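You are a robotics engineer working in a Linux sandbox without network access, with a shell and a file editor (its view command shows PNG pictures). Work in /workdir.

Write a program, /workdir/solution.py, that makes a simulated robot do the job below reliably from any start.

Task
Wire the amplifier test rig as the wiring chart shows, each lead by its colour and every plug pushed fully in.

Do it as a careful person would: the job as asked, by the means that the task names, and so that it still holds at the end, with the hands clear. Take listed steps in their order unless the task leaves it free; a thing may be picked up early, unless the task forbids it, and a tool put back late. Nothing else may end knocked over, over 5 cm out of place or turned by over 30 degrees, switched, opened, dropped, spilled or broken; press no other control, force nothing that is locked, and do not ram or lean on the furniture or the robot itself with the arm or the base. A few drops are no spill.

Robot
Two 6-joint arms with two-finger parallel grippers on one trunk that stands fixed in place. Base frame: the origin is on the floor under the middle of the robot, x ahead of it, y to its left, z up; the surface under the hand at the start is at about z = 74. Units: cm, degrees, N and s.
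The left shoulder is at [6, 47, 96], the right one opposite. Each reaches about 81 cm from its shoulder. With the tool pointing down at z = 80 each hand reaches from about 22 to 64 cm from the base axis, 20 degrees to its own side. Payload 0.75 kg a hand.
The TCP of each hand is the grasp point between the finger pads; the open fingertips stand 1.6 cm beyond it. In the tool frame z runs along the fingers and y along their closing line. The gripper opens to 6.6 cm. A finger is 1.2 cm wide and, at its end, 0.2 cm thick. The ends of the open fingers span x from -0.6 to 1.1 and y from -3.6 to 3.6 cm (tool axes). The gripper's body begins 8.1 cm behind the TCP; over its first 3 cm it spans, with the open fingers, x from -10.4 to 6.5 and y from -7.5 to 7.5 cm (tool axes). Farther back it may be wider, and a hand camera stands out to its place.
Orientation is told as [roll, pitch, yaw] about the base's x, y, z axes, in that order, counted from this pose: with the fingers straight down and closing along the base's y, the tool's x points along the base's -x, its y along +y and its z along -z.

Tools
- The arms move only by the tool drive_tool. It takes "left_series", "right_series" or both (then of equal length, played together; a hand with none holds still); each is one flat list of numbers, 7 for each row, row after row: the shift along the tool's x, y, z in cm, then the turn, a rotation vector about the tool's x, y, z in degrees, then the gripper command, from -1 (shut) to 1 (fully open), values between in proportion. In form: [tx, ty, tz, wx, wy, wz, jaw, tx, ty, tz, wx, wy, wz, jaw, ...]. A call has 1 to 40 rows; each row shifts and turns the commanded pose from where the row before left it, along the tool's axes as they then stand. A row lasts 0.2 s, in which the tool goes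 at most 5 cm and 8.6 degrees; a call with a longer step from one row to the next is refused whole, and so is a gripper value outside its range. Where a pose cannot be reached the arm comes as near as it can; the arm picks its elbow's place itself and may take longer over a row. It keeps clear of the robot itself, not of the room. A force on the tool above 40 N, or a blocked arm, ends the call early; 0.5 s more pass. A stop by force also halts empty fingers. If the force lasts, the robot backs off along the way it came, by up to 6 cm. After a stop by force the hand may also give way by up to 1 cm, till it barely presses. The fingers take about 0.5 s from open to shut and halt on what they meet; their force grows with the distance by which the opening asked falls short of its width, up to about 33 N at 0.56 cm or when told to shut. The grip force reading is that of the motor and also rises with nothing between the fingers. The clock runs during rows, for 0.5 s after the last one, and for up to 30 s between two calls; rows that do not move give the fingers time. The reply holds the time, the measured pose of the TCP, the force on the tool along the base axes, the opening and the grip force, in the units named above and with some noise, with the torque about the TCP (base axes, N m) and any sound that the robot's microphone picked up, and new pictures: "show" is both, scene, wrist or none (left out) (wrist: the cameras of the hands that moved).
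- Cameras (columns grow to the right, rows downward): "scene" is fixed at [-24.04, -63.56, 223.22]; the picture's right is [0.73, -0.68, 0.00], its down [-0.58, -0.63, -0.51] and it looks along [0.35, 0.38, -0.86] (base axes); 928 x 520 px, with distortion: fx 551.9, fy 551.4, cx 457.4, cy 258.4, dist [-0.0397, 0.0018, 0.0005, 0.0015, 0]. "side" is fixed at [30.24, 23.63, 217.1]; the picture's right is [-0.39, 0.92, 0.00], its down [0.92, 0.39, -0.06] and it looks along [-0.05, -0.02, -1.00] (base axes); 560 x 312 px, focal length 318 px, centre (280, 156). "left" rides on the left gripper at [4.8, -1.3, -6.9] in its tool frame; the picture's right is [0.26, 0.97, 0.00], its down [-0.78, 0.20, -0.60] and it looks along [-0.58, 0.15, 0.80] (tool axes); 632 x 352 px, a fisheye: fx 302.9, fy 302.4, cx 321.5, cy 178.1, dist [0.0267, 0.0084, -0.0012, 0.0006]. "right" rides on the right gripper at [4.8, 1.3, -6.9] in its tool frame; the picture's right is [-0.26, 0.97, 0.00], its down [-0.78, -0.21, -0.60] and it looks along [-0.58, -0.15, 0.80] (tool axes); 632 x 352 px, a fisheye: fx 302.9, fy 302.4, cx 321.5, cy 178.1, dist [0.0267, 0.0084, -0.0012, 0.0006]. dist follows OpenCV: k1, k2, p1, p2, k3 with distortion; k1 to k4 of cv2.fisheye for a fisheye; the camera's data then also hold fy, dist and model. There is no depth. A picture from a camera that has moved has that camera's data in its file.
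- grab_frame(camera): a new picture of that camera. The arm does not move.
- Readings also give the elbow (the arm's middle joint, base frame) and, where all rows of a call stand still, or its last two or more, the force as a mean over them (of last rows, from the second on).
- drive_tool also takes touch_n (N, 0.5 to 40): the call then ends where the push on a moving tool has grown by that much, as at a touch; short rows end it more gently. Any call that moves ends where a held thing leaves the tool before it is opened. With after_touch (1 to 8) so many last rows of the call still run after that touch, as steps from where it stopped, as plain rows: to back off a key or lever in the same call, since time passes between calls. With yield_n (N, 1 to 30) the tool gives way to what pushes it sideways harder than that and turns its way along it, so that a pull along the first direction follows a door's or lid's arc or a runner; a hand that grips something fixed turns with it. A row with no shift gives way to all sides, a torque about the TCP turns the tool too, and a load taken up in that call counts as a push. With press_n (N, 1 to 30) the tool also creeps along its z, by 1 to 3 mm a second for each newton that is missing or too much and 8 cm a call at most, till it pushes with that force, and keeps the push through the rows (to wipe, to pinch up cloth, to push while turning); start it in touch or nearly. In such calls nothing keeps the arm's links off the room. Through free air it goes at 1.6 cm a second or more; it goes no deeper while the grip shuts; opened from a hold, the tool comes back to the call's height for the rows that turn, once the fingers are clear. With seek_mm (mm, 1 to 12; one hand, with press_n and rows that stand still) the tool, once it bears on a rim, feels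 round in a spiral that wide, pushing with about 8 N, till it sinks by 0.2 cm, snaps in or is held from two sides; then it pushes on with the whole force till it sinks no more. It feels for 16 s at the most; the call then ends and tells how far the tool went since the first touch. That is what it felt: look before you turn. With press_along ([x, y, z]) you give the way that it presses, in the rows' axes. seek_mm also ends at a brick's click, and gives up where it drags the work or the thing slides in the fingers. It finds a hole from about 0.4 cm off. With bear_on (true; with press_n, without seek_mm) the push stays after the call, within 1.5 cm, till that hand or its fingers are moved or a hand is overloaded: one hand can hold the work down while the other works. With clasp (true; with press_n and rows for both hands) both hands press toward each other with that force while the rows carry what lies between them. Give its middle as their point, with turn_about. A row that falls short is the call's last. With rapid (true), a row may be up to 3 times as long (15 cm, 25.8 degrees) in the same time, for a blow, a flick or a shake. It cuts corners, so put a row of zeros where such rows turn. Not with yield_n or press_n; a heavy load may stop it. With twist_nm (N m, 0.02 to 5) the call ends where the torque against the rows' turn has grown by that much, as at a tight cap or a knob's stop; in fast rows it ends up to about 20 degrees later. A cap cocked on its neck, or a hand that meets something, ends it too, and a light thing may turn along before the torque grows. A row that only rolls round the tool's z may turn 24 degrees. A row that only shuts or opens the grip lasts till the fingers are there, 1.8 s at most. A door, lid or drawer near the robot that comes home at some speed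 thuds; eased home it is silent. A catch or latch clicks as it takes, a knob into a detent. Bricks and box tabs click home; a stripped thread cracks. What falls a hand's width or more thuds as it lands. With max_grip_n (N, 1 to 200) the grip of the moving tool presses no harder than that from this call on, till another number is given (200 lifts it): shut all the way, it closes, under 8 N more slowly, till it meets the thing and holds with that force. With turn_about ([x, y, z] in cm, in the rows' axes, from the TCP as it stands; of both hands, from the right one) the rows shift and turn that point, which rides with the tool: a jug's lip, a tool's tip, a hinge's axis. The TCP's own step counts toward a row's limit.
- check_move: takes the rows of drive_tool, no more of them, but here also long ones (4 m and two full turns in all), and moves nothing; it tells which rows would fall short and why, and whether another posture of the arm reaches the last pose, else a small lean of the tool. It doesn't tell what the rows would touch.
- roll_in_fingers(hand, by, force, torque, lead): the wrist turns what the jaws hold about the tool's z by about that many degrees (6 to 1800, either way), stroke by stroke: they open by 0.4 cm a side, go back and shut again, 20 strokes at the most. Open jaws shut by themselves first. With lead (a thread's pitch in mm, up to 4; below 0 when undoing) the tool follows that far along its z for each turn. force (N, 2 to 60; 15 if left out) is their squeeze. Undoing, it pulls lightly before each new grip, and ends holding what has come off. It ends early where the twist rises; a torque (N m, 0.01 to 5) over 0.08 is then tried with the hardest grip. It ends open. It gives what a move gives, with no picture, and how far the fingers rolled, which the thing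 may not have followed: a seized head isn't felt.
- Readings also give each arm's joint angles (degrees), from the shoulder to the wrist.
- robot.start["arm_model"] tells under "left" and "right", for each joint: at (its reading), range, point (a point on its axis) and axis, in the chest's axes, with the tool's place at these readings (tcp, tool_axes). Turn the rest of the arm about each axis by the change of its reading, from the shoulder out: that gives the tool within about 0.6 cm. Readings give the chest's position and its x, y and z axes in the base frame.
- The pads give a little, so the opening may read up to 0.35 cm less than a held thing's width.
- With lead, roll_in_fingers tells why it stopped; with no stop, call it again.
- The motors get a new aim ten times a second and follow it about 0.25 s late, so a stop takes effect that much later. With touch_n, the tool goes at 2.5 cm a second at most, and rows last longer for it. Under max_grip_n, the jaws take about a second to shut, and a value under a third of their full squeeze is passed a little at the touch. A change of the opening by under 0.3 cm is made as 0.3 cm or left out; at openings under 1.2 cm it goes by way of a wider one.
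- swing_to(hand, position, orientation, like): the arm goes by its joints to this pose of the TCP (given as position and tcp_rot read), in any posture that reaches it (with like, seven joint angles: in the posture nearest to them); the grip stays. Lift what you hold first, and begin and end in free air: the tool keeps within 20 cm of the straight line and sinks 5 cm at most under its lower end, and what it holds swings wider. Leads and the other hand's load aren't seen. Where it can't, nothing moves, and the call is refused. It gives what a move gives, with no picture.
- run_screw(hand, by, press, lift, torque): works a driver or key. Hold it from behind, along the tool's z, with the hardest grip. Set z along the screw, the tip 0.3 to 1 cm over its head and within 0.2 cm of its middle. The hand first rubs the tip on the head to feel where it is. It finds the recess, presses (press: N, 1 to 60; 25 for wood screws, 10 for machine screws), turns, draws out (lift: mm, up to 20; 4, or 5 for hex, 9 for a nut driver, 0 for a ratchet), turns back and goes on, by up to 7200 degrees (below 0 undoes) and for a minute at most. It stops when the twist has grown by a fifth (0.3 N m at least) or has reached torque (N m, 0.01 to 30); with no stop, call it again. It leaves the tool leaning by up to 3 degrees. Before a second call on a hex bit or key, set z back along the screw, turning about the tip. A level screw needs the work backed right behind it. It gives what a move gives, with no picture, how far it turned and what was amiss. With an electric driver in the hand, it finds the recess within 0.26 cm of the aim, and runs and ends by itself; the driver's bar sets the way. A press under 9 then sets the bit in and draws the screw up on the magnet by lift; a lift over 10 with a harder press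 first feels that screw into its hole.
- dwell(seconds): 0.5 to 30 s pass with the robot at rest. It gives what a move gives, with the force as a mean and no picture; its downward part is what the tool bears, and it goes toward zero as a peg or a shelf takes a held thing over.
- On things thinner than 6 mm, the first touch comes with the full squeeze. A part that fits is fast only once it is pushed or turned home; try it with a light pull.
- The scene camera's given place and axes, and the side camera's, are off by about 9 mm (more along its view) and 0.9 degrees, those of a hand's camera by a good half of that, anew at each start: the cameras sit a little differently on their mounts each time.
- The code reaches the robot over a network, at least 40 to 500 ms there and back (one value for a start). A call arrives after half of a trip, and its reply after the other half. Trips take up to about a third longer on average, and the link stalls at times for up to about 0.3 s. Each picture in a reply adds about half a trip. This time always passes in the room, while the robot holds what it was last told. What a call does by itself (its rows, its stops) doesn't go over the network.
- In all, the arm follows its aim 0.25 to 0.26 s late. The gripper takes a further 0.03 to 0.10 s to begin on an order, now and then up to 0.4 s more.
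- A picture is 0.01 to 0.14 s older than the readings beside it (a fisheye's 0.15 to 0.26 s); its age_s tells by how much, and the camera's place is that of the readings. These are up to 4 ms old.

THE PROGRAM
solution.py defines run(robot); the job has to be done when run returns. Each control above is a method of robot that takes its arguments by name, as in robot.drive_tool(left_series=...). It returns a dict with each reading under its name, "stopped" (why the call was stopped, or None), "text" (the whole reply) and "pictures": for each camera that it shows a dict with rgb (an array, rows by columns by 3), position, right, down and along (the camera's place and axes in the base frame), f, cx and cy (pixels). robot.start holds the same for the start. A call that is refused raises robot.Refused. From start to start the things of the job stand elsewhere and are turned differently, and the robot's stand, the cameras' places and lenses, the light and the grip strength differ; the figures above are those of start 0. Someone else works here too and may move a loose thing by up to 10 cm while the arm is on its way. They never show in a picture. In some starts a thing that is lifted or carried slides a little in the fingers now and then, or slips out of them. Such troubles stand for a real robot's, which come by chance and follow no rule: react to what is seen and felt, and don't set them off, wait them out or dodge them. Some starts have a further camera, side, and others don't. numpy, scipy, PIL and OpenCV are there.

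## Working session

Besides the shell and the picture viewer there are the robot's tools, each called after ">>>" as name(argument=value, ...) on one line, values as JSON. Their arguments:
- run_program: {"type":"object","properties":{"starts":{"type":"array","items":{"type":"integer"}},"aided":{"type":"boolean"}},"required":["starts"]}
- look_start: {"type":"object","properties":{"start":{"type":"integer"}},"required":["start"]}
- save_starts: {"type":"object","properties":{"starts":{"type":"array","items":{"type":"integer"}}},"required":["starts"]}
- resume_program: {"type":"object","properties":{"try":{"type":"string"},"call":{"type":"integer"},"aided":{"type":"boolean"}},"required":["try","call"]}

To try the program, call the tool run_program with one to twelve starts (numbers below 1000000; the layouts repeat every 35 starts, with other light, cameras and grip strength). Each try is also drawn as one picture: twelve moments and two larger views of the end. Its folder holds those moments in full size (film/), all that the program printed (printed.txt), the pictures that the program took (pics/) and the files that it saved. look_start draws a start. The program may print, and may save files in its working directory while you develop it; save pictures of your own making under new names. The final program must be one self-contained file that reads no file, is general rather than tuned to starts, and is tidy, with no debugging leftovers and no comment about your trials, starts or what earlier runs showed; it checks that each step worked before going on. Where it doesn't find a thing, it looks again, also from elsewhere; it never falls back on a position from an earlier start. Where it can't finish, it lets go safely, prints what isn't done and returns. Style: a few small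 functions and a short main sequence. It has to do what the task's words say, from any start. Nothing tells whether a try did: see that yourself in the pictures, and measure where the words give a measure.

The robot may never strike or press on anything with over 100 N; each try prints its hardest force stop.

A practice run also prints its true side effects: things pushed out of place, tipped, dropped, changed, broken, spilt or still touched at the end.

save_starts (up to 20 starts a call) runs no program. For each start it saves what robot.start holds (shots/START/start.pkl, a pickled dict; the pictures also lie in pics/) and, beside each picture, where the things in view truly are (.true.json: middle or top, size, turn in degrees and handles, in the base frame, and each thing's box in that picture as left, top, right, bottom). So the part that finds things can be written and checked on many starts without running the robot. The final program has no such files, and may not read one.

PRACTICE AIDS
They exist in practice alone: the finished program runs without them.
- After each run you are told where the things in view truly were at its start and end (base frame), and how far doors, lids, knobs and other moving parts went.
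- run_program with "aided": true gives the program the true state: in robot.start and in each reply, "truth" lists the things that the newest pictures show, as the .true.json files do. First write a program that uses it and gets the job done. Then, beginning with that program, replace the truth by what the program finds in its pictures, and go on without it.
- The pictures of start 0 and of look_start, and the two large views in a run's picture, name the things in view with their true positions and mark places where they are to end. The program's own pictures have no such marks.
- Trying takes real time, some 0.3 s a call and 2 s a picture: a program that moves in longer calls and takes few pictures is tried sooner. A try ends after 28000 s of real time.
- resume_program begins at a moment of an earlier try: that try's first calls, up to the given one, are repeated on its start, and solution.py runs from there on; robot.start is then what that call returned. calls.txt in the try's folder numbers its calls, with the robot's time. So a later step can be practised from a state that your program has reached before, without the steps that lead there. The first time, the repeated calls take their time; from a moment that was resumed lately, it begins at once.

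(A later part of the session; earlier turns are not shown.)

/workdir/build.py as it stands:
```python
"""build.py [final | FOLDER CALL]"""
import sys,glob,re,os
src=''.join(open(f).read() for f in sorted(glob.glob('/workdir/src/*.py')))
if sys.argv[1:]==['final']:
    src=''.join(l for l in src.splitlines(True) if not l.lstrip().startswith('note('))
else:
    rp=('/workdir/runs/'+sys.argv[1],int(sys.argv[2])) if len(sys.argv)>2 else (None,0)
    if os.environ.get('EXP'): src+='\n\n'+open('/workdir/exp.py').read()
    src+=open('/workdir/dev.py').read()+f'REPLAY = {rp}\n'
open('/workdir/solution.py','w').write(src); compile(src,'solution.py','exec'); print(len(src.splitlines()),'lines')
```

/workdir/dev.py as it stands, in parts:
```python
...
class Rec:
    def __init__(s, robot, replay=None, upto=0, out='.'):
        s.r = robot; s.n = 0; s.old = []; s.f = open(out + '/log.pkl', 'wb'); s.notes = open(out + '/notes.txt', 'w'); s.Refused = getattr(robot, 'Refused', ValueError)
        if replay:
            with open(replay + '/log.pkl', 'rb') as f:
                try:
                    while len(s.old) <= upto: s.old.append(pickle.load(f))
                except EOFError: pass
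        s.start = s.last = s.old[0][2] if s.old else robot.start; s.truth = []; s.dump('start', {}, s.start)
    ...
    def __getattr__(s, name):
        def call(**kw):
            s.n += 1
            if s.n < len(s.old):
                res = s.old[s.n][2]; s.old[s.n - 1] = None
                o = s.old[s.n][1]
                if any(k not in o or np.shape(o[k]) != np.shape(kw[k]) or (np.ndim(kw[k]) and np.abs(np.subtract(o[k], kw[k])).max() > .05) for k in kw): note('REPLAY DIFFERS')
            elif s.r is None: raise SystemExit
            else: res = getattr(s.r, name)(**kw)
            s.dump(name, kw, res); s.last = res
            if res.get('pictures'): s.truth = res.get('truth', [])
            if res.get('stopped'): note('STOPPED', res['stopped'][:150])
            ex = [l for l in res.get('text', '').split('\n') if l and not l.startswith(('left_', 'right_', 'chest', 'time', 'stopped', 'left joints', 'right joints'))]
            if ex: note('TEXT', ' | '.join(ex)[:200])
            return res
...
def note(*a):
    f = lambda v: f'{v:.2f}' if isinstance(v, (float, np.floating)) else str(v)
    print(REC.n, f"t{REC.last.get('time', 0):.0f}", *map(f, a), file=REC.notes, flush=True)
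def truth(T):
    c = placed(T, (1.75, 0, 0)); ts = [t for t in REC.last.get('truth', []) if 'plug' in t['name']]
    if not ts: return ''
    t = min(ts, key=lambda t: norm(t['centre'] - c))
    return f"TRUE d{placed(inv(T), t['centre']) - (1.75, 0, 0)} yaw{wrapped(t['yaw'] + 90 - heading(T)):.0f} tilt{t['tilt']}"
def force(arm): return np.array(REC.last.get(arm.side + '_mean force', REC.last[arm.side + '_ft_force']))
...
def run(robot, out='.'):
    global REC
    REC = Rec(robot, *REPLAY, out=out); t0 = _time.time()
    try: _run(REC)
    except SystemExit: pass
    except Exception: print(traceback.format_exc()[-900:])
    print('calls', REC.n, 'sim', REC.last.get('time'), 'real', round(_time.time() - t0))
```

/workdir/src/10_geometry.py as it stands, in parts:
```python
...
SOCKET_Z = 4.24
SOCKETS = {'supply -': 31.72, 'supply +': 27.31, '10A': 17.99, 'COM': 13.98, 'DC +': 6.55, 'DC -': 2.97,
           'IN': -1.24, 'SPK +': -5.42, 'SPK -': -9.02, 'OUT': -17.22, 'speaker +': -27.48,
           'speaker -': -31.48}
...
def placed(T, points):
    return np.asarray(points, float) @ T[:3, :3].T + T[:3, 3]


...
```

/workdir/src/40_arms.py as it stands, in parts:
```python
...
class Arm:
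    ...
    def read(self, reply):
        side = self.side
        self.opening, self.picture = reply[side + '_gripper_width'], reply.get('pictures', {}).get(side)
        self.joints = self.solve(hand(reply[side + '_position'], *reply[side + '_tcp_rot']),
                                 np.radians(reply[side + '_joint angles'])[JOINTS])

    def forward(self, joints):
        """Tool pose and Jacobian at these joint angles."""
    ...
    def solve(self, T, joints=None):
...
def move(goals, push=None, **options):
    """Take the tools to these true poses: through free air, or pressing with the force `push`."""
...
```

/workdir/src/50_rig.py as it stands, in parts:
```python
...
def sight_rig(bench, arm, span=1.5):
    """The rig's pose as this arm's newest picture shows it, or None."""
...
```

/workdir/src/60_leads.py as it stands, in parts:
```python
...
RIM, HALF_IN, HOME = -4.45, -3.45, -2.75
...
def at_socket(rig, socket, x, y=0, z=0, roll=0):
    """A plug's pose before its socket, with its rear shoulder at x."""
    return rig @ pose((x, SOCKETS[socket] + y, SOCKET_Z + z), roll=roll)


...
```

```bash
cd /workdir; grep -e TRIAL -e step -e DIFFERS -e STOP runs/021_start0/notes.txt | cut -c1-170
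```

```text
32 t75 TRIAL 0.12 -0.08
36 t89 step -4.60 rel [-4.52 -0.01 -0.08] rigmoved [-0.02  0.07 -0.06] F [-8.23  8.05  4.07] TRUE d[0.47 0.04 0.13] yaw0 tilt91
37 t91 step -4.30 rel [-4.28  0.   -0.03] rigmoved [ 0.06  0.04 -0.  ] F [-8.45  7.35  4.44] TRUE d[0.45 0.04 0.12] yaw-0 tilt91
38 t93 step -4.00 rel [-4.2   0.01 -0.03] rigmoved [ 0.07  0.05 -0.03] F [-10.11   7.34   5.18] TRUE d[0.46 0.03 0.15] yaw0 tilt91
39 t95 step -3.70 rel [-4.06 -0.01 -0.11] rigmoved [ 0.15  0.07 -0.03] F [-15.24  10.7    8.09] TRUE d[0.43 0.03 0.13] yaw-0 tilt93
40 t97 step -3.40 rel [-4.05 -0.04 -0.11] rigmoved [ 0.17  0.06 -0.05] F [-19.65  12.11  10.  ] TRUE d[0.4  0.05 0.16] yaw-0 tilt93
41 t99 step -3.10 rel [-3.86 -0.04 -0.18] rigmoved [ 0.15  0.04 -0.05] F [-21.55  12.98  10.02] TRUE d[0.43 0.09 0.23] yaw1 tilt94
42 t101 step -2.80 rel [-3.8  -0.06 -0.21] rigmoved [ 0.6   0.04 -0.04] F [-16.8   10.43   7.81] TRUE d[0.43 0.07 0.24] yaw0 tilt95
43 t103 step -2.50 rel [-3.79 -0.07 -0.19] rigmoved [ 0.63  0.05 -0.06] F [-21.84  12.05  10.2 ] TRUE d[0.38 0.07 0.16] yaw0 tilt94
44 t106 TRIAL 0.12 -0.25
48 t112 step -4.60 rel [-4.67  0.08 -0.15] rigmoved [ 0.05 -0.01 -0.06] F [-7.91  8.92  3.54] TRUE d[ 0.44 -0.01  0.15] yaw0 tilt95
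49 t114 step -4.30 rel [-4.33  0.02 -0.26] rigmoved [ 0.04 -0.01 -0.04] F [-8.76  9.03  2.5 ] TRUE d[0.41 0.02 0.14] yaw-0 tilt95
50 t116 step -4.00 rel [-4.23  0.05 -0.28] rigmoved [ 0.08 -0.02 -0.06] F [-11.96   9.2    5.25] TRUE d[0.38 0.01 0.18] yaw0 tilt95
51 t118 step -3.70 rel [-4.18  0.   -0.26] rigmoved [ 0.08 -0.01 -0.08] F [-16.2   12.26   7.43] TRUE d[0.42 0.02 0.19] yaw-0 tilt95
52 t120 step -3.40 rel [-4.1  -0.01 -0.3 ] rigmoved [ 0.15 -0.01 -0.06] F [-19.09  10.57   9.92] TRUE d[0.37 0.03 0.21] yaw-0 tilt96
53 t122 step -3.10 rel [-4.08 -0.04 -0.35] rigmoved [ 0.15 -0.01 -0.07] F [-21.37  10.01  11.8 ] TRUE d[0.35 0.06 0.27] yaw1 tilt97
54 t124 step -2.80 rel [-4.06 -0.07 -0.42] rigmoved [ 0.65 -0.03 -0.09] F [-15.65   9.06   7.05] TRUE d[0.34 0.06 0.25] yaw1 tilt98
55 t126 step -2.50 rel [-4.05 -0.03 -0.44] rigmoved [ 0.95 -0.09 -0.07] F [-20.32  11.64   7.67] TRUE d[0.33 0.06 0.25] yaw1 tilt98
56 t128 TRIAL -0.10 -0.08
60 t134 step -4.60 rel [-4.57  0.01 -0.05] rigmoved [ 0.02 -0.03 -0.06] F [-8.09  8.63  3.  ] TRUE d[0.42 0.03 0.25] yaw1 tilt98
61 t136 step -4.30 rel [-4.56 -0.1  -0.1 ] rigmoved [ 0.05 -0.   -0.07] F [-10.44   7.8    5.92] TRUE d[0.38 0.07 0.21] yaw1 tilt98
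62 t138 step -4.00 rel [-4.44  0.02 -0.33] rigmoved [ 0.06 -0.04 -0.06] F [-11.85   8.47   3.35] TRUE d[0.33 0.02 0.25] yaw-0 tilt97
63 t140 step -3.70 rel [-4.24  0.03 -0.39] rigmoved [ 0.04 -0.   -0.03] F [-11.69   8.1    0.06] TRUE d[0.36 0.06 0.27] yaw-0 tilt97
64 t142 step -3.40 rel [-4.15 -0.   -0.42] rigmoved [ 0.38 -0.03 -0.08] F [-15.36  10.64   5.3 ] TRUE d[0.43 0.07 0.24] yaw0 tilt98
65 t144 step -3.10 rel [-4.11 -0.03 -0.38] rigmoved [ 0.4  -0.03  0.  ] F [-11.97   6.93  -7.82] TRUE d[0.37 0.1  0.24] yaw-0 tilt97
66 t146 step -2.80 rel [-4.05 -0.02 -0.37] rigmoved [ 0.93 -0.06 -0.09] F [-16.78  10.8    6.4 ] TRUE d[0.38 0.11 0.22] yaw0 tilt97
67 t148 step -2.50 rel [-4.01 -0.11 -0.33] rigmoved [ 0.93 -0.02 -0.05] F [-12.19   5.23  -6.61] TRUE d[0.34 0.02 0.24] yaw0 tilt96
68 t151 TRIAL 0.12 0.12
72 t156 step -4.60 rel [-4.62  0.24  0.24] rigmoved [ 0.02 -0.   -0.08] F [-8.01  6.89  4.  ] TRUE d[0.42 0.   0.16] yaw-0 tilt95
73 t158 step -4.30 rel [-4.58  0.19  0.27] rigmoved [ 0.06 -0.   -0.1 ] F [-13.54   9.9    5.81] TRUE d[0.34 0.04 0.17] yaw0 tilt95
74 t160 step -4.00 rel [-4.57  0.12  0.08] rigmoved [ 0.31 -0.04 -0.09] F [-16.24  10.49   6.03] TRUE d[0.39 0.07 0.25] yaw0 tilt95
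75 t162 step -3.70 rel [-4.46  0.04 -0.17] rigmoved [ 0.29 -0.04 -0.07] F [-16.79   8.84   4.11] TRUE d[0.39 0.03 0.2 ] yaw-0 tilt96
76 t164 step -3.40 rel [-4.4   0.03 -0.09] rigmoved [ 0.58  0.01 -0.05] F [-11.01   3.59  -6.83] TRUE d[0.34 0.09 0.18] yaw0 tilt93
77 t166 step -3.10 rel [-4.09  0.08 -0.15] rigmoved [ 0.58  0.01 -0.12] F [-13.67   6.84   2.92] TRUE d[0.34 0.06 0.21] yaw-0 tilt93
78 t168 step -2.80 rel [-4.02 -0.02 -0.07] rigmoved [ 0.58  0.05 -0.05] F [-14.27   7.08  -7.59] TRUE d[ 0.37 -0.02  0.17] yaw-0 tilt92
79 t170 step -2.50 rel [-3.63 -0.01 -0.06] rigmoved [ 0.58  0.05 -0.11] F [-17.22   9.72   5.91] TRUE d[0.37 0.09 0.11] yaw-0 tilt92
```

```bash
cd /workdir && for r in 010 011 012 013 014 015; do echo "== $r"; sed -n '/^def run/,$p' runs/${r}_start0/solution.py | cut -c1-190; cut -c1-150 runs/${r}_start0/printed.txt | head -34; done 2>/dev/null | head -230
```

```text
== 010
def run(robot):
    robot=Rec(robot)
    L=Arm(robot,'left'); L.cp=np.array([38,39,82.]); L.cR=rot(0,-25,0); L.jaw=-1
    L.go([38,11,81],hold=1)
    L.go([41,10.3,79.8],hold=2,show='wrist')
    for x in (44,46,47.5,48.3):
        c=np.array(near(L.last,L.p)[0]); L.go(L.cp+np.array([x,10.4,78.35])-c,step=0.7,hold=2,show='wrist'); print('   ',near(L.last,L.p))
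    for i in range(14):
        L.go(L.cp+[0.35,0,0],hold=3,show='wrist'); r=L.last; print('   ',near(r,L.p),r['left_mean force'],extra(r))
        if L.F[0]<-37 or r['stopped']: break
left t 31.9 cmd [38. 11. 81.] err [-0.2   0.6   0.21] rerr [ 0.5 -0.1  0.4] F [-7.5 13.3  3.3] w 1.02 None
left t 33.4 cmd [41.  10.3 79.8] err [-0.3   0.5   0.21] rerr [ 0.5 -0.   0.1] F [-10.8  11.9   3.1] w 1.02 None
left t 35.4 cmd [43.4  10.1  79.35] err [-0.27  0.46  0.19] rerr [ 0.5 -0.  -0. ] F [-10.2  11.9   3.5] w 1.02 None
    ([44.0, 10.4, 78.3], -90.0, 90)
left t 37.2 cmd [45.4 10.1 79.4] err [-0.27  0.45  0.17] rerr [ 0.5 -0.  -0. ] F [-10.9  12.2   2.9] w 1.02 None
    ([46.0, 10.4, 78.3], -90.0, 90)
left t 39.1 cmd [46.9  10.1  79.45] err [-0.28  0.43  0.14] rerr [ 0.5 -0.  -0.1] F [-10.9  12.    2.3] w 1.02 None
    ([47.5, 10.3, 78.3], -90.0, 90)
left t 40.7 cmd [47.7 10.2 79.5] err [-0.32  0.46  0.06] rerr [ 0.5 -0.  -0. ] F [-12.1  13.3   2.6] w 1.02 None
    ([48.2, 10.5, 78.3], -90.0, 90)
left t 42.3 cmd [48.05 10.2  79.5 ] err [-0.29  0.48  0.08] rerr [ 0.5 -0.  -0.1] F [-11.9  13.1   2.3] w 1.02 None
    ([48.6, 10.5, 78.3], -90.0, 90) [-12.28, 13.18, 2.77] 
left t 43.9 cmd [48.4 10.2 79.5] err [-0.34  0.29  0.08] rerr [ 0.5  0.1 -0.3] F [-12.4  12.    2. ] w 1.02 None
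    ([48.9, 10.3, 78.3], -90.0, 90) [-13.4, 12.81, 2.75] 
left t 45.6 cmd [48.75 10.2  79.5 ] err [-0.51  0.27  0.07] rerr [ 0.5  0.2 -0.1] F [-16.2  13.3   3.7] w 1.02 None
    ([49.1, 10.3, 78.3], -90.0, 90) [-15.72, 13.92, 3.66] 
left t 47.2 cmd [49.1 10.2 79.5] err [-0.56  0.24  0.08] rerr [0.5 0.3 0.1] F [-17.2  14.3   4.9] w 1.02 None
    ([49.4, 10.3, 78.3], -90.0, 90) [-17.34, 14.58, 5.01] 
left t 48.8 cmd [49.45 10.2  79.5 ] err [-0.68  0.22  0.1 ] rerr [0.5 0.5 0.1] F [-18.8  14.9   4.8] w 1.02 None
    ([49.6, 10.3, 78.3], -90.0, 90) [-18.42, 15.35, 4.67] 
left t 50.4 cmd [49.8 10.2 79.5] err [-0.9   0.21  0.08] rerr [0.6 0.7 0.1] F [-22.2  17.9   6.3] w 1.02 None
    ([49.7, 10.3, 78.3], -89.0, 90) [-22.85, 17.89, 6.35] 
left t 52.1 cmd [50.15 10.2  79.5 ] err [-0.85  0.18  0.06] rerr [0.7 0.7 0. ] F [-22.2  16.    5.4] w 1.02 None
    ([50.1, 10.2, 78.3], -89.0, 90) [-22.9, 17.59, 6.68] 
left t 53.7 cmd [50.5 10.2 79.5] err [-1.17  0.17  0.05] rerr [0.8 1.  0.1] F [-27.9  20.9  10.2] w 1.02 None
    ([50.1, 10.2, 78.3], -89.0, 90) [-28.3, 20.7, 9.26] 
left t 54.9 cmd [50.85 10.2  79.5 ] err [-1.53  0.15  0.03] rerr [1.1 1.4 0.2] F [-2.1  0.5  4.9] w 1.02 stopped in row 2 (left hand): the force on th
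Traceback (most recent call last):
  File "solution.py", line 47, in run
    L.go(L.cp+[0.35,0,0],hold=3,show='wrist'); r=L.last; print('   ',near(r,L.p),r['left_mean force'],extra(r))
== 011
def run(robot):
    robot=Rec(robot)
    L=Arm(robot,'left'); L.jaw=-1
    L.go(L.cp,jaw=-0.3,hold=4,show='wrist')
    L.go(L.cp+[-1,0,4],hold=2,show='wrist')
    L.go([47,10.3,85],rot(0,-25,0),jaw=1,hold=2,show='wrist')
    for p,R in (([49,12,82.5],rot(0,-20,-60)),([50,13,81.5],rot(0,-20,-80)),([49.5,11,83],rot(0,-10,-80))):
        L.go(p,R,hold=3,show='wrist'); print(near(L.last,L.p))
left t 57.1 cmd [49.25 10.4  79.44] err [ 0.01 -0.01  0.02] rerr [0.  0.  0.1] F [-3.7  4.2  0.2] w 2.34 None
left t 58.7 cmd [48.25 10.4  83.44] err [ 0.01  0.19 -1.26] rerr [0.7 0.6 0.2] F [ 13.3 -13.9  -6.3] w 2.34 None
left t 60.1 cmd [47.  10.3 85. ] err [-0.05  0.2  -1.3 ] rerr [1.1 1.  0.4] F [ 12.4 -13.6  -4.1] w 6.59 None
left t 63.4 cmd [49.  12.  82.5] err [-0.12 -0.15  0.62] rerr [-0.4 -0.1  0.2] F [-14.3   9.6   0.9] w 6.59 None
([50.1, 10.3, 78.3], -90.0, 91)
left t 65.4 cmd [50.  13.  81.5] err [-0.17 -0.23  0.95] rerr [-0.5 -0.2  0.1] F [-17.3   8.5   4.3] w 6.56 None
([50.1, 10.3, 78.3], -90.0, 91)
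left t 67.2 cmd [49.5 11.  83. ] err [0.06 0.16 0.55] rerr [-0.4 -0.3  0.3] F [-8.5  6.3  2.5] w 6.59 None
([50.1, 10.3, 78.3], -90.0, 91)
== 012
def run(robot):
    robot=Rec(robot)
    L=Arm(robot,'left'); L.cp=np.array([49.45,10.2,79.5]); L.cR=rot(0,-25,0); L.jaw=-1
    Q=Arm(robot,'right'); R=lean(33,28)
    Q.go([50,-25,93],R,jaw=-1)
    Q.go([60,-11,88],R,hold=1,show='wrist')
    Q.go([63.2,-9.7,84],R,hold=1,show='wrist')
    Q.go([63.2,-9.7,80.0],R,step=1,hold=2,show='wrist')
    Q.go([62.2,-9.7,80.0],R,step=.5,hold=2,show='wrist')
    for i in range(14):
        L.go(L.cp+[0.31,0.17,0.16],hold=3,show='wrist'); r=L.last; print('   ',near(r,L.p),r.get('left_mean force'),r['right_position'],r['right_ft_force'],extra(r))
        if r['stopped']: break
right t 52.0 cmd [ 50. -25.  93.] err [-0.27 -0.59 -0.09] rerr [-0.8  0.3 -0.3] F [-10.7  -6.2   0.9] w 0.0 None
right t 54.2 cmd [ 60. -11.  88.] err [-0.03 -0.48 -0.34] rerr [-0.9 -0.1 -0.2] F [-18.8 -13.2  -0.6] w 0.0 None
right t 55.6 cmd [63.2 -9.7 84. ] err [-0.02  0.   -0.34] rerr [-0.9 -0.  -0.1] F [-24.8 -16.2   0.9] w 0.0 None
right t 57.6 cmd [63.2 -9.7 80. ] err [ 0.1  -0.05  0.18] rerr [-0.7 -0.4 -0.1] F [3.1 2.6 4.1] w 0.0 None
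right t 59.1 cmd [62.2 -9.7 80. ] err [ 1.15 -0.44  0.49] rerr [ 0.1 -1.8 -1. ] F [-18.8 -12.5   0. ] w 0.0 stopped in row 4 (right hand): the force o
left t 60.8 cmd [49.76 10.37 79.66] err [-0.9   0.03 -0.09] rerr [ 0.6  0.6 -0. ] F [-2.8  0.8  0.5] w 1.02 None
    ([49.7, 10.3, 78.3], -89.0, 90) [-2.65, 1.47, 0.31] [63.46, -10.0, 80.81] [-18.6, -11.9, 1.8] stops so far: 1, the hardest at 40 N
left t 62.4 cmd [50.07 10.54 79.82] err [-1.2  -0.13 -0.22] rerr [ 0.6  0.9 -0.3] F [-11.3   8.5  -0.7] w 1.02 None
    ([49.7, 10.3, 78.3], -90.0, 90) [-12.05, 9.18, -0.51] [63.41, -9.9, 80.84] [-8.7, -5.8, 1.9] stops so far: 1, the hardest at 40 N
left t 64.0 cmd [50.38 10.71 79.98] err [-1.51 -0.29 -0.34] rerr [ 0.6  1.2 -0.6] F [-14.5   8.6  -1.5] w 1.02 None
    ([49.7, 10.3, 78.3], -90.0, 89) [-14.62, 9.22, -1.3] [63.41, -9.89, 80.83] [-8.3, -5.4, 2.6] stops so far: 1, the hardest at 40 N
left t 65.6 cmd [50.69 10.88 80.14] err [-1.81 -0.44 -0.47] rerr [ 0.7  1.5 -0.8] F [-15.8   9.   -3. ] w 1.02 None
    ([49.7, 10.3, 78.4], -90.0, 89) [-16.75, 10.01, -2.64] [63.41, -9.89, 80.82] [-7.9, -5.4, 1.5] stops so far: 1, the hardest at 40 N
left t 67.2 cmd [51.   11.05 80.3 ] err [-2.12 -0.6  -0.6 ] rerr [ 0.8  1.9 -0.7] F [-21.   14.1  -3.3] w 1.02 None
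    ([49.7, 10.3, 78.4], -90.0, 89) [-22.47, 13.62, -2.98] [63.41, -9.88, 80.81] [-6.1, -5.0, 1.2] stops so far: 1, the hardest at 40 N
left t 68.9 cmd [51.31 11.22 80.46] err [-2.41 -0.77 -0.75] rerr [ 0.8  2.2 -0.8] F [-25.5  13.9  -2.2] w 1.02 None
    ([49.7, 10.3, 78.4], -91.0, 88) [-25.83, 14.52, -2.61] [63.41, -9.88, 80.79] [-6.2, -4.3, 1.8] stops so far: 1, the hardest at 40 N
left t 70.5 cmd [51.62 11.39 80.62] err [-2.21 -0.79 -0.9 ] rerr [ 0.8  2.2 -0.9] F [-18.3   6.6  -4. ] w 1.02 None
    ([50.2, 10.5, 78.4], -91.0, 88) [-22.02, 11.31, -3.7] [63.4, -9.89, 80.76] [-6.2, -3.3, 1.5] stops so far: 1, the hardest at 40 N
left t 72.1 cmd [51.93 11.56 80.78] err [-2.51 -0.96 -1.05] rerr [ 0.9  2.4 -1.1] F [-24.5  12.   -4.3] w 1.02 None
    ([50.2, 10.5, 78.4], -91.0, 88) [-24.77, 12.81, -5.09] [63.4, -9.89, 80.74] [-5.1, -4.3, 0.9] stops so far: 1, the hardest at 40 N
left t 73.7 cmd [52.24 11.73 80.94] err [-2.8  -1.13 -1.2 ] rerr [ 1.   2.7 -1.2] F [-26.9  14.2  -3.8] w 1.02 None
    ([50.2, 10.5, 78.4], -91.0, 87) [-28.01, 13.71, -4.63] [63.4, -9.89, 80.73] [-4.7, -3.2, 1.6] stops so far: 1, the hardest at 40 N
left t 75.3 cmd [52.55 11.9  81.1 ] err [-3.09 -1.29 -1.35] rerr [ 1.1  3.1 -1.4] F [-30.8  12.9  -4.5] w 1.02 None
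    ([50.2, 10.5, 78.4], -91.0, 87) [-30.62, 14.04, -4.71] [63.39, -9.89, 80.71] [-4.9, -2.9, 1.2] stops so far: 1, the hardest at 40 N
left t 77.0 cmd [52.86 12.07 81.26] err [-3.37 -1.45 -1.51] rerr [ 1.1  3.4 -1.5] F [-33.7  15.3  -4.3] w 1.02 None
    ([50.2, 10.5, 78.4], -91.0, 87) [-34.05, 14.85, -4.07] [63.38, -9.88, 80.71] [-3.8, -2.0, 1.6] stops so far: 1, the hardest at 40 N
left t 78.6 cmd [53.17 12.24 81.42] err [-2.88 -1.13 -1.64] rerr [ 1.2  3.  -1.8] F [-24.2  10.1  -9. ] w 1.02 None
    ([51.1, 11.0, 78.4], -93.0, 87) [-23.15, 8.77, -8.87] [63.46, -9.84, 80.75] [-1.1, -1.9, 1.4] stops so far: 1, the hardest at 40 N
left t 80.2 cmd [53.48 12.41 81.58] err [-3.16 -1.31 -1.79] rerr [ 1.3  3.3 -1.8] F [-29.7  11.9  -8.4] w 1.02 None
    ([51.1, 11.0, 78.5], -93.0, 87) [-29.72, 12.69, -8.52] [63.47, -9.85, 80.76] [-2.3, -1.5, 0.9] stops so far: 1, the hardest at 40 N
left t 81.8 cmd [53.79 12.58 81.74] err [-3.45 -1.48 -1.93] rerr [ 1.4  3.6 -1.8] F [-32.7  12.9  -8.7] w 1.02 None
    ([51.1, 11.0, 78.5], -93.0, 87) [-31.64, 13.6, -9.14] [63.48, -9.85, 80.76] [-1.4, -1.2, 0.0] stops so far: 1, the hardest at 40 N
== 013
def run(robot):
    robot=Rec(robot)
    L=Arm(robot,'left'); L.cp=np.array([53.79,12.58,81.74]); L.cR=rot(0,-25,0); L.jaw=-1
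    L.go(L.cp+[0,-.3,-.6],hold=2,show='wrist'); r=L.last; print('   ',near(r,L.p),r.get('left_mean force'),r['right_position'],r['right_ft_force'],extra(r))
    L.go(L.cp+[2.4,1.0,0.7],step=.7,hold=2,show='wrist'); r=L.last; print('   ',near(r,L.p),r.get('left_mean force'),r['right_position'],r['right_ft_force'],extra(r))
    L.go(L.cp,hold=2,show='wrist'); L.cp,L.cR=L.p.copy(),L.R.copy()
    for i in range(10):
        L.go(L.cp+[-.3,-.1,0.03],hold=2,show='wrist'); r=L.last; print('   ',near(r,L.p),r.get('left_mean force'),extra(r))
left t 83.3 cmd [53.79 12.28 81.14] err [-2.95 -1.11 -1.36] rerr [ 1.2  3.3 -1.5] F [-26.   11.1  -4.6] w 1.02 None
    ([51.6, 11.0, 78.4], -92.0, 87) [-26.38, 12.01, -4.72] [63.64, -9.94, 80.84] [1.3, -1.3, 1.1] stops so far: 1, the hardest at 40 N
left t 84.6 cmd [56.19 13.28 81.84] err [-4.96 -2.09 -2.09] rerr [ 1.4  3.5 -1.7] F [ 9.5 -7.9 -0.3] w 1.02 stopped in row 3 (left hand): the force on
    ([52.0, 11.1, 78.4], -92.0, 87) None [63.73, -9.94, 80.93] [7.3, 4.9, 0.6] stops so far: 2, the hardest at 40 N | stopped in row 3 (left hand): th
left t 86.0 cmd [56.19 13.28 81.84] err [-4.96 -2.09 -2.09] rerr [ 1.4  3.4 -1.7] F [ 9.1 -7.3 -0.8] w 1.02 None
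left t 87.4 cmd [50.93 11.09 79.78] err [ 0.28  0.1  -0.07] rerr [-0.  -0.3 -0.1] F [ 18.  -14.6  -0.9] w 1.02 None
    ([52.0, 11.1, 78.4], -92.0, 88) [18.42, -14.61, -0.71] stops so far: 2, the hardest at 40 N
left t 88.8 cmd [50.63 10.99 79.81] err [ 0.55  0.2  -0.11] rerr [-0.  -0.5 -0.1] F [ 22.  -15.5  -2.2] w 1.02 None
    ([51.9, 11.1, 78.4], -92.0, 88) [21.57, -15.86, -1.94] stops so far: 2, the hardest at 40 N
left t 90.2 cmd [50.33 10.89 79.84] err [ 0.55  0.28 -0.14] rerr [-0.1 -0.5  0.4] F [ 18.5 -11.2  -1.7] w 1.02 None
    ([51.7, 11.1, 78.4], -91.0, 89) [18.53, -12.42, -1.67] stops so far: 2, the hardest at 40 N
left t 91.7 cmd [50.03 10.79 79.87] err [ 0.32  0.34 -0.27] rerr [ 0.1 -0.1  0.5] F [12.6 -9.2 -1.2] w 1.02 None
    ([51.1, 11.0, 78.3], -90.0, 90) [15.27, -10.53, -1.24] stops so far: 2, the hardest at 40 N
left t 93.1 cmd [49.73 10.69 79.9 ] err [-0.18 -0.   -0.61] rerr [0.2 0.5 0.1] F [ 11.4 -10.8  -3.7] w 1.02 None
    ([50.3, 10.6, 78.0], -91.0, 89) [11.31, -10.28, -3.63] stops so far: 2, the hardest at 40 N
left t 94.5 cmd [49.43 10.59 79.93] err [-0.27  0.09 -0.89] rerr [0.4 0.8 0.2] F [ 12.5 -11.5  -4.8] w 1.02 None
    ([49.9, 10.6, 77.7], -91.0, 89) [12.71, -12.03, -4.7] stops so far: 2, the hardest at 40 N
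left t 95.9 cmd [49.13 10.49 79.96] err [-0.36  0.21 -1.17] rerr [0.7 1.1 0.3] F [ 13.8 -13.   -4.8] w 1.02 None
    ([49.5, 10.6, 77.5], -91.0, 89) [13.59, -13.26, -5.87] stops so far: 2, the hardest at 40 N
left t 97.4 cmd [48.83 10.39 79.99] err [-0.34  0.25 -1.33] rerr [0.9 1.2 0.2] F [ 11.7 -10.9  -7. ] w 1.02 None
    ([49.2, 10.6, 77.4], -91.0, 88) [13.85, -13.53, -6.29] stops so far: 2, the hardest at 40 N
left t 98.8 cmd [48.53 10.29 80.02] err [-0.35  0.29 -1.4 ] rerr [1.  1.2 0.3] F [ 14.9 -14.8  -5.5] w 1.02 None
    ([48.9, 10.5, 77.3], -91.0, 88) [15.02, -15.29, -6.33] stops so far: 2, the hardest at 40 N
left t 100.2 cmd [48.23 10.19 80.05] err [-0.38  0.27 -1.38] rerr [1.  1.2 0.3] F [ 13.8 -15.   -6.1] w 1.02 None
    ([48.6, 10.4, 77.4], -91.0, 88) [14.77, -14.87, -6.27] stops so far: 2, the hardest at 40 N
== 014
def run(robot):
    robot=Rec(robot)
    L=Arm(robot,'left'); L.cp=np.array([53.79,12.28,81.14]); L.cR=rot(0,-25,0); L.jaw=-1
    L.go(L.cp+[4.0,1.2,0.6],step=6,hold=2,show='wrist',rapid=True); r=L.last; print('   ',near(r,L.p),r['right_position'],r['right_ft_force'],extra(r))
    L.cp,L.cR=L.p.copy(),L.R.copy()
    L.go(L.cp,jaw=-0.3,hold=4,show='wrist')
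    L.go(L.cp+[-1,0,5],hold=2)
    L.go([52,13,83],rot(0,-20,-80),jaw=1,hold=3,show='wrist'); print(near(L.last,L.p))
left t 84.4 cmd [57.79 13.48 81.74] err [-5.62 -2.11 -2.09] rerr [ 1.4  3.  -1.7] F [ 18.5 -14.   -1.3] w 1.06 stopped in row 2 (left hand): the force
    ([52.9, 11.3, 78.3], -93.0, 90) [64.05, -10.14, 81.18] [13.3, 6.5, 1.2] stops so far: 2, the hardest at 40 N | stopped in row 2 (left hand): the f
left t 87.5 cmd [52.17 11.37 79.65] err [-0.7  -0.06 -0.27] rerr [ 0.1  0.6 -0.2] F [ 1.9 -2.9  0.4] w 2.34 None
left t 89.1 cmd [51.17 11.37 84.65] err [-0.92  0.   -1.19] rerr [0.6 1.2 0.2] F [ 15.1 -13.9  -6. ] w 2.34 None
left t 92.8 cmd [52. 13. 83.] err [-1.1  -0.27  0.71] rerr [-0.5  0.1  0. ] F [-17.   10.2   0.7] w 6.56 None
([52.4, 11.7, 75.2], -78.0, 97)
== 015
def run(robot):
    robot=Rec(robot)
    L=Arm(robot,'left'); L.cp=np.array([53.79,12.28,81.14]); L.cR=rot(0,-25,0); L.jaw=-1
    rows=list(L.cR.T@[5,1.3,0.5])+[0,0,0,-1]+list(L.cR.T@[0.5,0,0])+[0,0,0,-.2]+[0,0,0,0,0,0,-.2]*3
    r=robot.drive_tool(left_series=rows,rapid=True,show='wrist'); L.read(r); print('   ',L.p,L.F,r['left_gripper_width'],near(r,L.p),r['right_position'],r['right_ft_force'],extra(r))
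    L.cp,L.cR=L.p.copy(),L.R.copy()
    L.go(L.cp,jaw=-0.2,hold=4,show='wrist')
    L.go(L.cp+[-1,0,5],hold=2)
    L.go([53.5,13,83],rot(0,-20,-80),jaw=1,hold=3,show='wrist'); print(near(L.last,L.p))
    [51.11 11.34 78.45] [ 14.9 -14.5  -5.8] 2.62 ([53.0, 11.1, 78.3], -95.0, 90) [64.09, -10.23, 81.06] [22.2, 12.4, 2.8] stops so far: 2, the hardest
left t 86.4 cmd [51.11 11.34 78.45] err [-0.14  0.08 -0.12] rerr [ 0.   0.1 -0.3] F [ 15.1 -15.5  -5.8] w 2.66 None
left t 88.1 cmd [50.11 11.34 83.45] err [ 0.06 -0.02 -0.13] rerr [-0.  -0.  -0.1] F [ 13.4 -11.7  -5.2] w 2.66 None
left t 91.8 cmd [53.5 13.  83. ] err [-0.09 -0.19  1.96] rerr [-1.1 -1.4 -0.3] F [-19.6  10.8   0.4] w 6.59 None
([53.0, 11.1, 78.3], -95.0, 90)
```

```bash
cd /workdir && python - <<'E'
p='dev.py'; s=open(p).read()
s=s.replace("else: res = getattr(s.r, name)(**kw)","""else:
                t0 = _time.time(); res = getattr(s.r, name)(**kw)
                print(s.n, round(_time.time() - t0, 1), round(res.get('time', 0) - s.last.get('time', 0), 1), len(res.get('pictures', {})), file=s.times, flush=True)""")
s=s.replace("s.notes = open(out + '/notes.txt', 'w');","s.notes = open(out + '/notes.txt', 'w'); s.times = open(out + '/times.txt', 'w');")
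open(p,'w').write(s)
E
cat > exp.py <<'E'
def wiggle(arm, ay, az, n=8, turns=2):
    t = np.arange(n * turns + 1) * 2 * np.pi / n
    env = np.minimum(1, np.minimum(t, t[::-1]) / 1.5)
    spots = np.c_[0 * t, ay * np.cos(t * .75) * env, az * np.sin(t) * env]
    R = arm.forward(arm.command)[0][:3, :3]
    rows = [float(v) for s in list(np.diff(spots, axis=0) @ R) + [np.zeros(3)] for v in (*s, 0, 0, 0, -1)]
    r = arm.robot.drive_tool(show='wrist', **{arm.side + '_series': rows}); arm.read(r)
def set_in(bench, arm, grip, socket, roll):
    rig = sight_rig(bench, arm)
    def report(tag):
        now = sight_rig(bench, arm)
        if now is None: return -9
        rel = placed(inv(now), (arm.tool @ inv(grip))[:3, 3]) - (0, SOCKETS[socket], SOCKET_Z)
        note('step', tag, 'rel', rel, 'rigmoved', (inv(at_socket(rig, socket, 0)) @ at_socket(now, socket, 0))[:3, 3], 'F', force(arm), truth(arm.tool @ inv(grip)))
        return rel[0]
    for y, z in ((0, 0), (.1, -.25), (.3, -.05), (.1, .15), (-.1, -.05), (.1, -.05), (.25, -.2), (0, .1)):
        note('TRIAL', y, z)
        for gap in (2.2, 1.2, .6):
            move({arm: at_socket(rig, socket, RIM - gap, y, z, roll) @ grip})
        note('step before', placed(inv(rig), (arm.tool @ inv(grip))[:3, 3]) - (0, SOCKETS[socket], SOCKET_Z))
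        move({arm: at_socket(rig, socket, HALF_IN, y, z, roll) @ grip}, push=(3, 0, 0), speed=.5, look=True)
        for k in range(2):
            if report(k) > -3.6: break
            wiggle(arm, .3, .7)
        else: report(2)
        move({arm: at_socket(rig, socket, RIM - .3, y, z, roll) @ grip}, push=(0, 0, 0), speed=.5)
        move({arm: at_socket(rig, socket, RIM - 3.5, y, z, roll) @ grip}, speed=1, look=True)
        rig = sight_rig(bench, arm)
    raise SystemExit
E
EXP=1 python build.py 020_start0 32
```

```text
933 lines
```

>>> resume_program(try="020_start0", call=32, aided=true)

```text
start 0: the program ran to its end; ended at 212 s after 60 calls; force stops 0; side effects: rig yellow lead a is still touched; picture: runs/022_start0/film.png
truly, at the start (base frame, cm): patch lead middle [36.1, 70.9, 74.2]; banana plug middle [36.5, 59.5, 74.6], turned -168.0 degrees; banana plug middle [40.2, 60.3, 74.6], turned -168.0 degrees; patch lead middle [23.2, 85.1, 74.2]; banana plug middle [26.0, 74.1, 74.6], turned -156.0 degrees; banana plug middle [29.4, 75.7, 74.6], turned -156.0 degrees; patch lead middle [32.1, 69.8, 74.4]; banana plug middle [29.0, 58.7, 74.6], turned 178.0 degrees; banana plug middle [32.8, 58.6, 74.6], turned 178.0 degrees; patch lead middle [34.0, -70.1, 74.2]; jack plug middle [35.7, -60.9, 74.6], turned 8.0 degrees; jack plug middle [39.5, -60.4, 74.6], turned 8.0 degrees; patch lead middle [25.6, -58.8, 74.2]; banana plug middle [24.3, -47.5, 74.6], turned -3.0 degrees; banana plug middle [28.1, -47.7, 74.6], turned -3.0 degrees; patch lead middle [43.2, -60.8, 74.2]
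truly, at the end (base frame, cm): patch lead middle [36.1, 70.9, 74.2]; banana plug middle [36.5, 59.5, 74.6], turned -168.0 degrees; banana plug middle [40.2, 60.3, 74.6], turned -168.0 degrees; patch lead middle [24.1, 27.7, 74.5]; banana plug middle [36.3, 21.3, 79.2], turned -93.0 degrees; banana plug middle [24.7, 43.7, 74.6], turned -13.0 degrees; patch lead middle [32.2, 69.8, 74.4]; banana plug middle [29.0, 58.8, 74.6], turned 178.0 degrees; patch lead middle [34.0, -70.1, 74.2]; jack plug middle [35.7, -60.9, 74.6], turned 8.0 degrees; jack plug middle [39.5, -60.4, 74.6], turned 8.0 degrees; patch lead middle [25.6, -58.8, 74.2]; banana plug middle [24.3, -47.5, 74.6], turned -3.0 degrees; banana plug middle [28.1, -47.7, 74.6], turned -3.0 degrees; patch lead middle [43.2, -60.8, 74.2]; amplifier test rig middle [47.8, 6.8, 78.8], turned -92.0 degrees
calls 92 sim 212.1 real 496
```

```bash
cd /workdir; grep -e TRIAL -e step -e DIFFERS -e STOP runs/022_start0/notes.txt | cut -c1-150; head -24 runs/022_start0/times.txt | tr '\n' '|'
```

```text
32 t75 TRIAL 0 0
35 t86 step before [-4.62 -0.25  0.23]
36 t88 step 0 rel [-4.63 -0.52  0.19] rigmoved [ 0.97  0.05 -0.04] F [-16.06   8.54   4.78] TRUE d[ 0.39 -0.    0.15] yaw0 tilt91
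37 t92 step 1 rel [-4.1  -0.12 -0.14] rigmoved [ 0.95  0.04 -0.03] F [-2.8  1.5  0.4] TRUE d[0.37 0.08 0.17] yaw1 tilt93
38 t97 step 2 rel [-4.07 -0.1  -0.16] rigmoved [ 0.99  0.03 -0.03] F [-2.8  2.1  0.2] TRUE d[0.41 0.08 0.19] yaw-0 tilt93
40 t101 TRIAL 0.10 -0.25
43 t104 step before [-5.03  0.13 -0.22]
44 t106 step 0 rel [-4.08 -0.02 -0.19] rigmoved [ 0.38 -0.04 -0.05] F [-16.    10.21   6.99] TRUE d[0.41 0.02 0.19] yaw-0 tilt94
45 t111 step 1 rel [-4.02 -0.05 -0.5 ] rigmoved [ 0.48 -0.03 -0.14] F [-6.3  1.6  1.9] TRUE d[0.34 0.03 0.29] yaw-0 tilt99
46 t115 step 2 rel [-4.01 -0.06 -0.52] rigmoved [ 0.49 -0.02 -0.12] F [-10.1   4.7   3.1] TRUE d[0.32 0.03 0.3 ] yaw-0 tilt99
48 t119 TRIAL 0.30 -0.05
51 t123 step before [-4.95  0.35  0.01]
52 t125 step 0 rel [-4.54  0.3   0.04] rigmoved [ 0.64 -0.06 -0.06] F [-16.63   9.44   7.83] TRUE d[0.38 0.04 0.28] yaw0 tilt98
53 t129 step 1 rel [-4.23  0.04 -0.48] rigmoved [ 0.59 -0.06 -0.05] F [-3.9  0.7 -2.1] TRUE d[0.32 0.05 0.29] yaw0 tilt98
54 t133 step 2 rel [-4.17  0.04 -0.45] rigmoved [ 0.59 -0.06 -0.08] F [-3.8 -0.2 -1.5] TRUE d[0.37 0.04 0.29] yaw-1 tilt98
56 t137 TRIAL 0.10 0.15
59 t141 step before [-5.11  0.14  0.05]
60 t143 step 0 rel [-4.53  0.05  0.22] rigmoved [ 0.89 -0.02 -0.09] F [-16.27   9.1    6.46] TRUE d[0.37 0.   0.32] yaw0 tilt99
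61 t147 step 1 rel [-4.36  0.14 -0.46] rigmoved [ 0.83 -0.02 -0.09] F [-7.5  3.3 -2.2] TRUE d[0.26 0.1  0.51] yaw0 tilt107
62 t152 step 2 rel [-4.34  0.23 -0.5 ] rigmoved [ 0.82 -0.05 -0.11] F [-8.4  5.2 -2. ] TRUE d[0.24 0.12 0.46] yaw1 tilt109
64 t156 TRIAL -0.10 -0.05
67 t159 step before [-5.14 -0.06 -0.1 ]
68 t161 step 0 rel [-4.15 -0.08 -0.24] rigmoved [ 0.08  0.02 -0.08] F [-19.89  11.16   4.77] TRUE d[0.2  0.05 0.6 ] yaw0 tilt116
69 t166 step 1 rel [-3.89  0.03 -0.54] rigmoved [ 0.22  0.03 -0.08] F [-8.4  4.5 -2.1] TRUE d[0.09 0.03 0.68] yaw0 tilt124
70 t170 step 2 rel [-3.87  0.23 -0.57] rigmoved [ 0.26  0.02 -0.07] F [-6.2  1.7 -1.3] TRUE d[0.03 0.03 0.7 ] yaw0 tilt125
72 t174 TRIAL 0.10 -0.05
75 t178 step before [-5.07  0.09 -0.03]
76 t180 step 0 rel [-3.78  0.17 -0.12] rigmoved [ 0.06  0.   -0.08] F [-15.55  10.74   6.6 ] TRUE d[0.05 0.08 0.74] yaw-0 tilt127
77 t184 step 1 rel [-3.63  0.28 -0.68] rigmoved [ 0.   -0.01 -0.08] F [-3.1  2.5 -3.3] TRUE d[0.04 0.12 0.81] yaw-1 tilt131
78 t188 step 2 rel [-3.6   0.27 -0.67] rigmoved [ 0.03 -0.02 -0.09] F [-1.7  0.5 -4. ] TRUE d[-0.01  0.12  0.81] yaw0 tilt132
80 t192 TRIAL 0.25 -0.20
83 t196 step before [-5.2   0.22 -0.25]
84 t198 step 0 rel [-3.39  0.2  -0.02] rigmoved [ 0.03  0.02 -0.07] F [-11.13   7.88   5.58] TRUE d[-0.01  0.06  0.84] yaw-1 tilt133
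86 t202 TRIAL 0 0.10
89 t206 step before [-5.13  0.04  0.07]
90 t208 step 0 rel [-3.38 -0.    0.21] rigmoved [ 0.05 -0.02 -0.16] F [-8.64  7.3   4.12] TRUE d[-0.01  0.07  0.82] yaw-0 tilt133
33 15.0 9.0 0|34 3.7 1.1 0|35 3.3 1.1 0|36 23.0 2.0 1|37 12.0 4.4 1|38 24.1 4.4 1|39 9.7 2.0 0|40 5.9 1.9 1|41 3.6 1.4 0|42 3.2 1.1 0|43 3.0 1.2 0|44 16.3 1.9 1|45 21.1 4.4 1|46 10.1 4.4 1|47 20.4 2.0 0|48 10.7 1.9 1|49 3.7 1.4 0|50 2.9 1.1 0|51 2.9 1.2 0|52 16.9 1.9 1|53 11.9 4.3 1|54 16.5 4.4 1|55 4.8 2.0 0|56 5.8 1.9 1|
```

```bash
cd /workdir && cat > d1.py <<'E'
import sys,glob,os
os.makedirs('/tmp/rp',exist_ok=True)
exec(''.join(open(f).read() for f in sorted(glob.glob('/workdir/src/*.py')))+open('/workdir/dev.py').read())
REPLAY=('/workdir/runs/020_start0',10**6)
_move=move
def move(goals,push=None,**o):
    arm=next(iter(goals)); q0,c0,l0=arm.joints,arm.command,arm.lag.copy(); want=arm.solve(goals[arm])-arm.offsets
    r=_move(goals,push,**o); D=np.degrees
    if REC.n in [*range(33,37),*range(79,83),*range(102,106),*range(125,129),*range(150,154),*range(173,177),23,24,25]: print(REC.n,'way',D(want-q0),'dcmd',D(arm.command-c0),'lag',D(arm.joints-arm.command),'err',D(arm.joints-want))
    return r
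run(None,'/tmp/rp')
E
time python d1.py; grep -c DIFFERS /tmp/rp/notes.txt
```

```text
23 way [ 1.61  1.8   3.18  0.64 -5.34 -0.56] dcmd [ 1.84  1.8   3.18  1.53 -5.34 -0.56] lag [-0.09  0.17 -0.32  0.72  0.44 -0.57] err [ 0.16 -0.16  0.17  1.22 -0.1  -0.57]
24 way [-0.16  1.49 -0.19 -0.92 -1.11  0.01] dcmd [-0.41  1.49 -0.91 -0.92 -1.11  0.01] lag [ 0.35  0.16  0.44  0.75  0.36 -0.37] err [ 0.2  -0.01  0.04  0.04 -0.08  0.2 ]
25 way [-0.2   0.9  -0.09  0.17 -0.71 -0.58] dcmd [-0.2   0.9  -0.09  1.42 -0.71 -0.95] lag [ 0.48  0.25  0.21  0.64  0.24 -0.32] err [ 0.13  0.09 -0.23  1.14 -0.12 -0.32]
33 way [ -0.76  10.04   1.04 -12.46  -8.86  13.58] dcmd [ -0.76  10.04   1.73 -13.99  -9.27  15.13] lag [-0.11 -0.25 -0.66  0.2   0.42 -0.48] err [-0.15  0.13 -0.78 -0.3   0.33  0.26]
34 way [-1.68  0.77 -0.98  1.42 -0.54 -3.2 ] dcmd [-1.68  0.77 -2.45  2.65 -0.54 -4.49] lag [ 0.08 -0.13  0.22 -0.34  0.65  0.1 ] err [ 0.19  0.11 -0.59  0.68  0.24 -0.7 ]
35 way [-1.54  0.62 -0.82  0.28 -0.35 -1.61] dcmd [-1.54  0.62 -0.82  0.97 -0.35 -2.31] lag [-0.02 -0.2   0.36 -0.86  0.41  0.47] err [-0.1  -0.06  0.14  0.17 -0.25 -0.33]
36 way [-0.68  0.51 -1.02  0.45  0.2  -1.07] dcmd [-0.68  0.51 -1.02  0.45  0.93 -1.07] lag [-0.05 -0.22  0.31 -0.22 -0.14  0.11] err [-0.03 -0.02 -0.05  0.64  0.18 -0.36]
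79 way [ -0.02  10.33   1.62  -3.26 -11.78   4.25] dcmd [ -0.02  10.33   1.92  -3.83 -12.18   4.25] lag [-0.15 -0.42 -0.88  0.08  0.76 -0.27] err [ 0.04 -0.22 -0.83 -0.42  0.62 -0.02]
80 way [-0.76  1.73 -1.9   1.49  0.5  -1.76] dcmd [-1.15  1.73 -3.34  2.07  1.51 -2.33] lag [-0.05 -0.09 -0.38  0.43  0.77 -0.86] err [-0.3   0.34 -0.94  0.93  1.03 -1.16]
81 way [-0.22  0.84 -1.19 -0.19 -0.13 -0.09] dcmd [-0.52  0.84 -2.14 -0.19 -0.13 -1.25] lag [-0.12 -0.22  0.07  0.69  0.63 -0.8 ] err [-0.37 -0.13 -0.49  0.26 -0.14 -1.1 ]
82 way [ 0.07  0.84 -0.81  0.15  0.7   0.39] dcmd [ 0.14  0.84 -0.81  1.34  1.58  0.45] lag [-0.16 -0.31 -0.04  0.02  0.51 -0.13] err [ 0.02 -0.1  -0.11  0.52  0.76  0.73]
102 way [-0.5   8.19  1.46 -0.77 -9.69  0.16] dcmd [ -1.36   8.19   1.98  -1.27 -10.08   0.16] lag [-0.21 -0.27 -0.62  0.03  0.49 -0.47] err [-0.46 -0.11 -0.32 -0.47  0.19  0.14]
103 way [-0.49  1.61 -2.45  0.66  1.04 -1.28] dcmd [-0.95  1.61 -3.28  0.69  1.62 -2.05] lag [-0.16 -0.4   0.58 -0.46 -0.2  -0.19] err [-0.41 -0.13  0.36 -0.46 -0.11 -0.49]
104 way [-0.28  1.3  -2.55  0.6   1.1  -0.34] dcmd [-0.28  1.3  -2.55  0.6   1.1  -0.83] lag [-0.29 -0.36  0.41  0.07 -0.18 -0.65] err [-0.13  0.05 -0.16  0.53  0.02 -0.95]
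105 way [-0.28  0.67 -1.17 -0.46  0.59  0.47] dcmd [-0.28  0.67 -1.17 -0.88  0.59  0.47] lag [-0.22 -0.16  0.16  0.23  0.15 -0.59] err [ 0.07  0.2  -0.25 -0.27  0.33  0.06]
125 way [ -0.56  10.45   1.62  -2.41 -12.63   3.1 ] dcmd [ -1.23  10.45   1.94  -3.16 -12.77   3.1 ] lag [-0.27 -0.45 -1.02  1.3   0.78 -1.78] err [-0.52 -0.43 -0.72  0.3   0.48 -0.93]
126 way [ 0.08  1.99 -2.06  0.57  0.7  -0.37] dcmd [ 0.23  1.99 -3.11  2.37  1.78 -2.45] lag [-0.5  -0.37 -0.05  0.    0.43 -0.24] err [-0.08  0.07 -0.08  0.5   0.73 -0.54]
127 way [-0.24  1.13 -2.09  0.09  0.2  -0.37] dcmd [-0.99  1.13 -2.09  0.09  0.94 -0.37] lag [-0.09 -0.16 -0.04 -0.21  0.27 -0.06] err [-0.34  0.21  0.01 -0.21  0.57  0.18]
128 way [ 0.16  0.51 -1.33  0.54  0.   -0.69] dcmd [ 0.57  0.51 -1.33  0.54  0.   -0.69] lag [-0.49 -0.27  0.08  0.15  0.38 -0.26] err [ 0.01 -0.11  0.12  0.36  0.11 -0.21]
150 way [-0.22  7.06  1.3  -2.31 -8.28  2.58] dcmd [-0.6   7.06  2.47 -3.63 -8.85  3.17] lag [-0.26 -0.02 -0.33 -0.52 -0.03  0.13] err [-0.51  0.29 -0.03 -1.02 -0.33  0.43]
151 way [-0.72  0.97 -2.43  1.66  1.2  -2.32] dcmd [-1.23  0.97 -3.62  1.96  1.43 -2.48] lag [-0.25 -0.1   0.9  -0.47 -0.47  0.05] err [-0.5  -0.07  0.03  0.35 -0.2  -0.23]
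152 way [-0.42  1.09 -2.    0.14  0.92 -1.19] dcmd [-0.92  1.09 -2.    0.14  0.92 -1.19] lag [-0.39 -0.25  0.9  -0.05 -0.57 -0.38] err [-0.64 -0.15  0.    0.42 -0.1  -0.43]
153 way [ 0.11  0.78 -1.22 -0.13  0.55 -0.41] dcmd [ 0.15  0.78 -1.22 -0.68  0.55 -0.84] lag [-0.52  0.06  0.44 -0.11 -0.    0.16] err [-0.08  0.31 -0.46 -0.61  0.57  0.11]
173 way [-0.1   7.56  1.17  0.2  -9.02 -0.52] dcmd [-0.77  7.56  1.43  0.2  -9.02 -1.41] lag [-0.2   0.04 -1.01 -0.19  0.89 -0.32] err [-0.45 -0.03 -0.71  0.21  0.59 -0.8 ]
174 way [-0.47  1.6  -2.26 -0.31  0.85 -0.01] dcmd [-0.92  1.6  -3.49 -1.    1.86 -0.01] lag [-0.15 -0.04 -0.14  0.07  0.43 -0.18] err [-0.4  -0.08 -0.36 -0.43  0.56  0.15]
175 way [-0.27  1.32 -2.    0.36  0.58 -0.74] dcmd [-0.68  1.32 -2.    0.62  1.14 -1.4 ] lag [-0.18 -0.01 -0.17 -0.2   0.52 -0.34] err [-0.43  0.03 -0.03 -0.01  0.65 -0.82]
176 way [ 0.03  0.73 -1.42 -0.03  0.05  0.47] dcmd [ 0.28  0.73 -1.42 -0.73  0.7   0.47] lag [-0.39 -0.1   0.16 -0.02  0.26 -0.21] err [ 0.02 -0.09  0.33 -0.52  0.39  0.13]
Not done: no loose yellow plug was found
calls 199 sim 355.5 real 14
0
real	0m14.692s
user	0m14.332s
sys	0m0.954s
```

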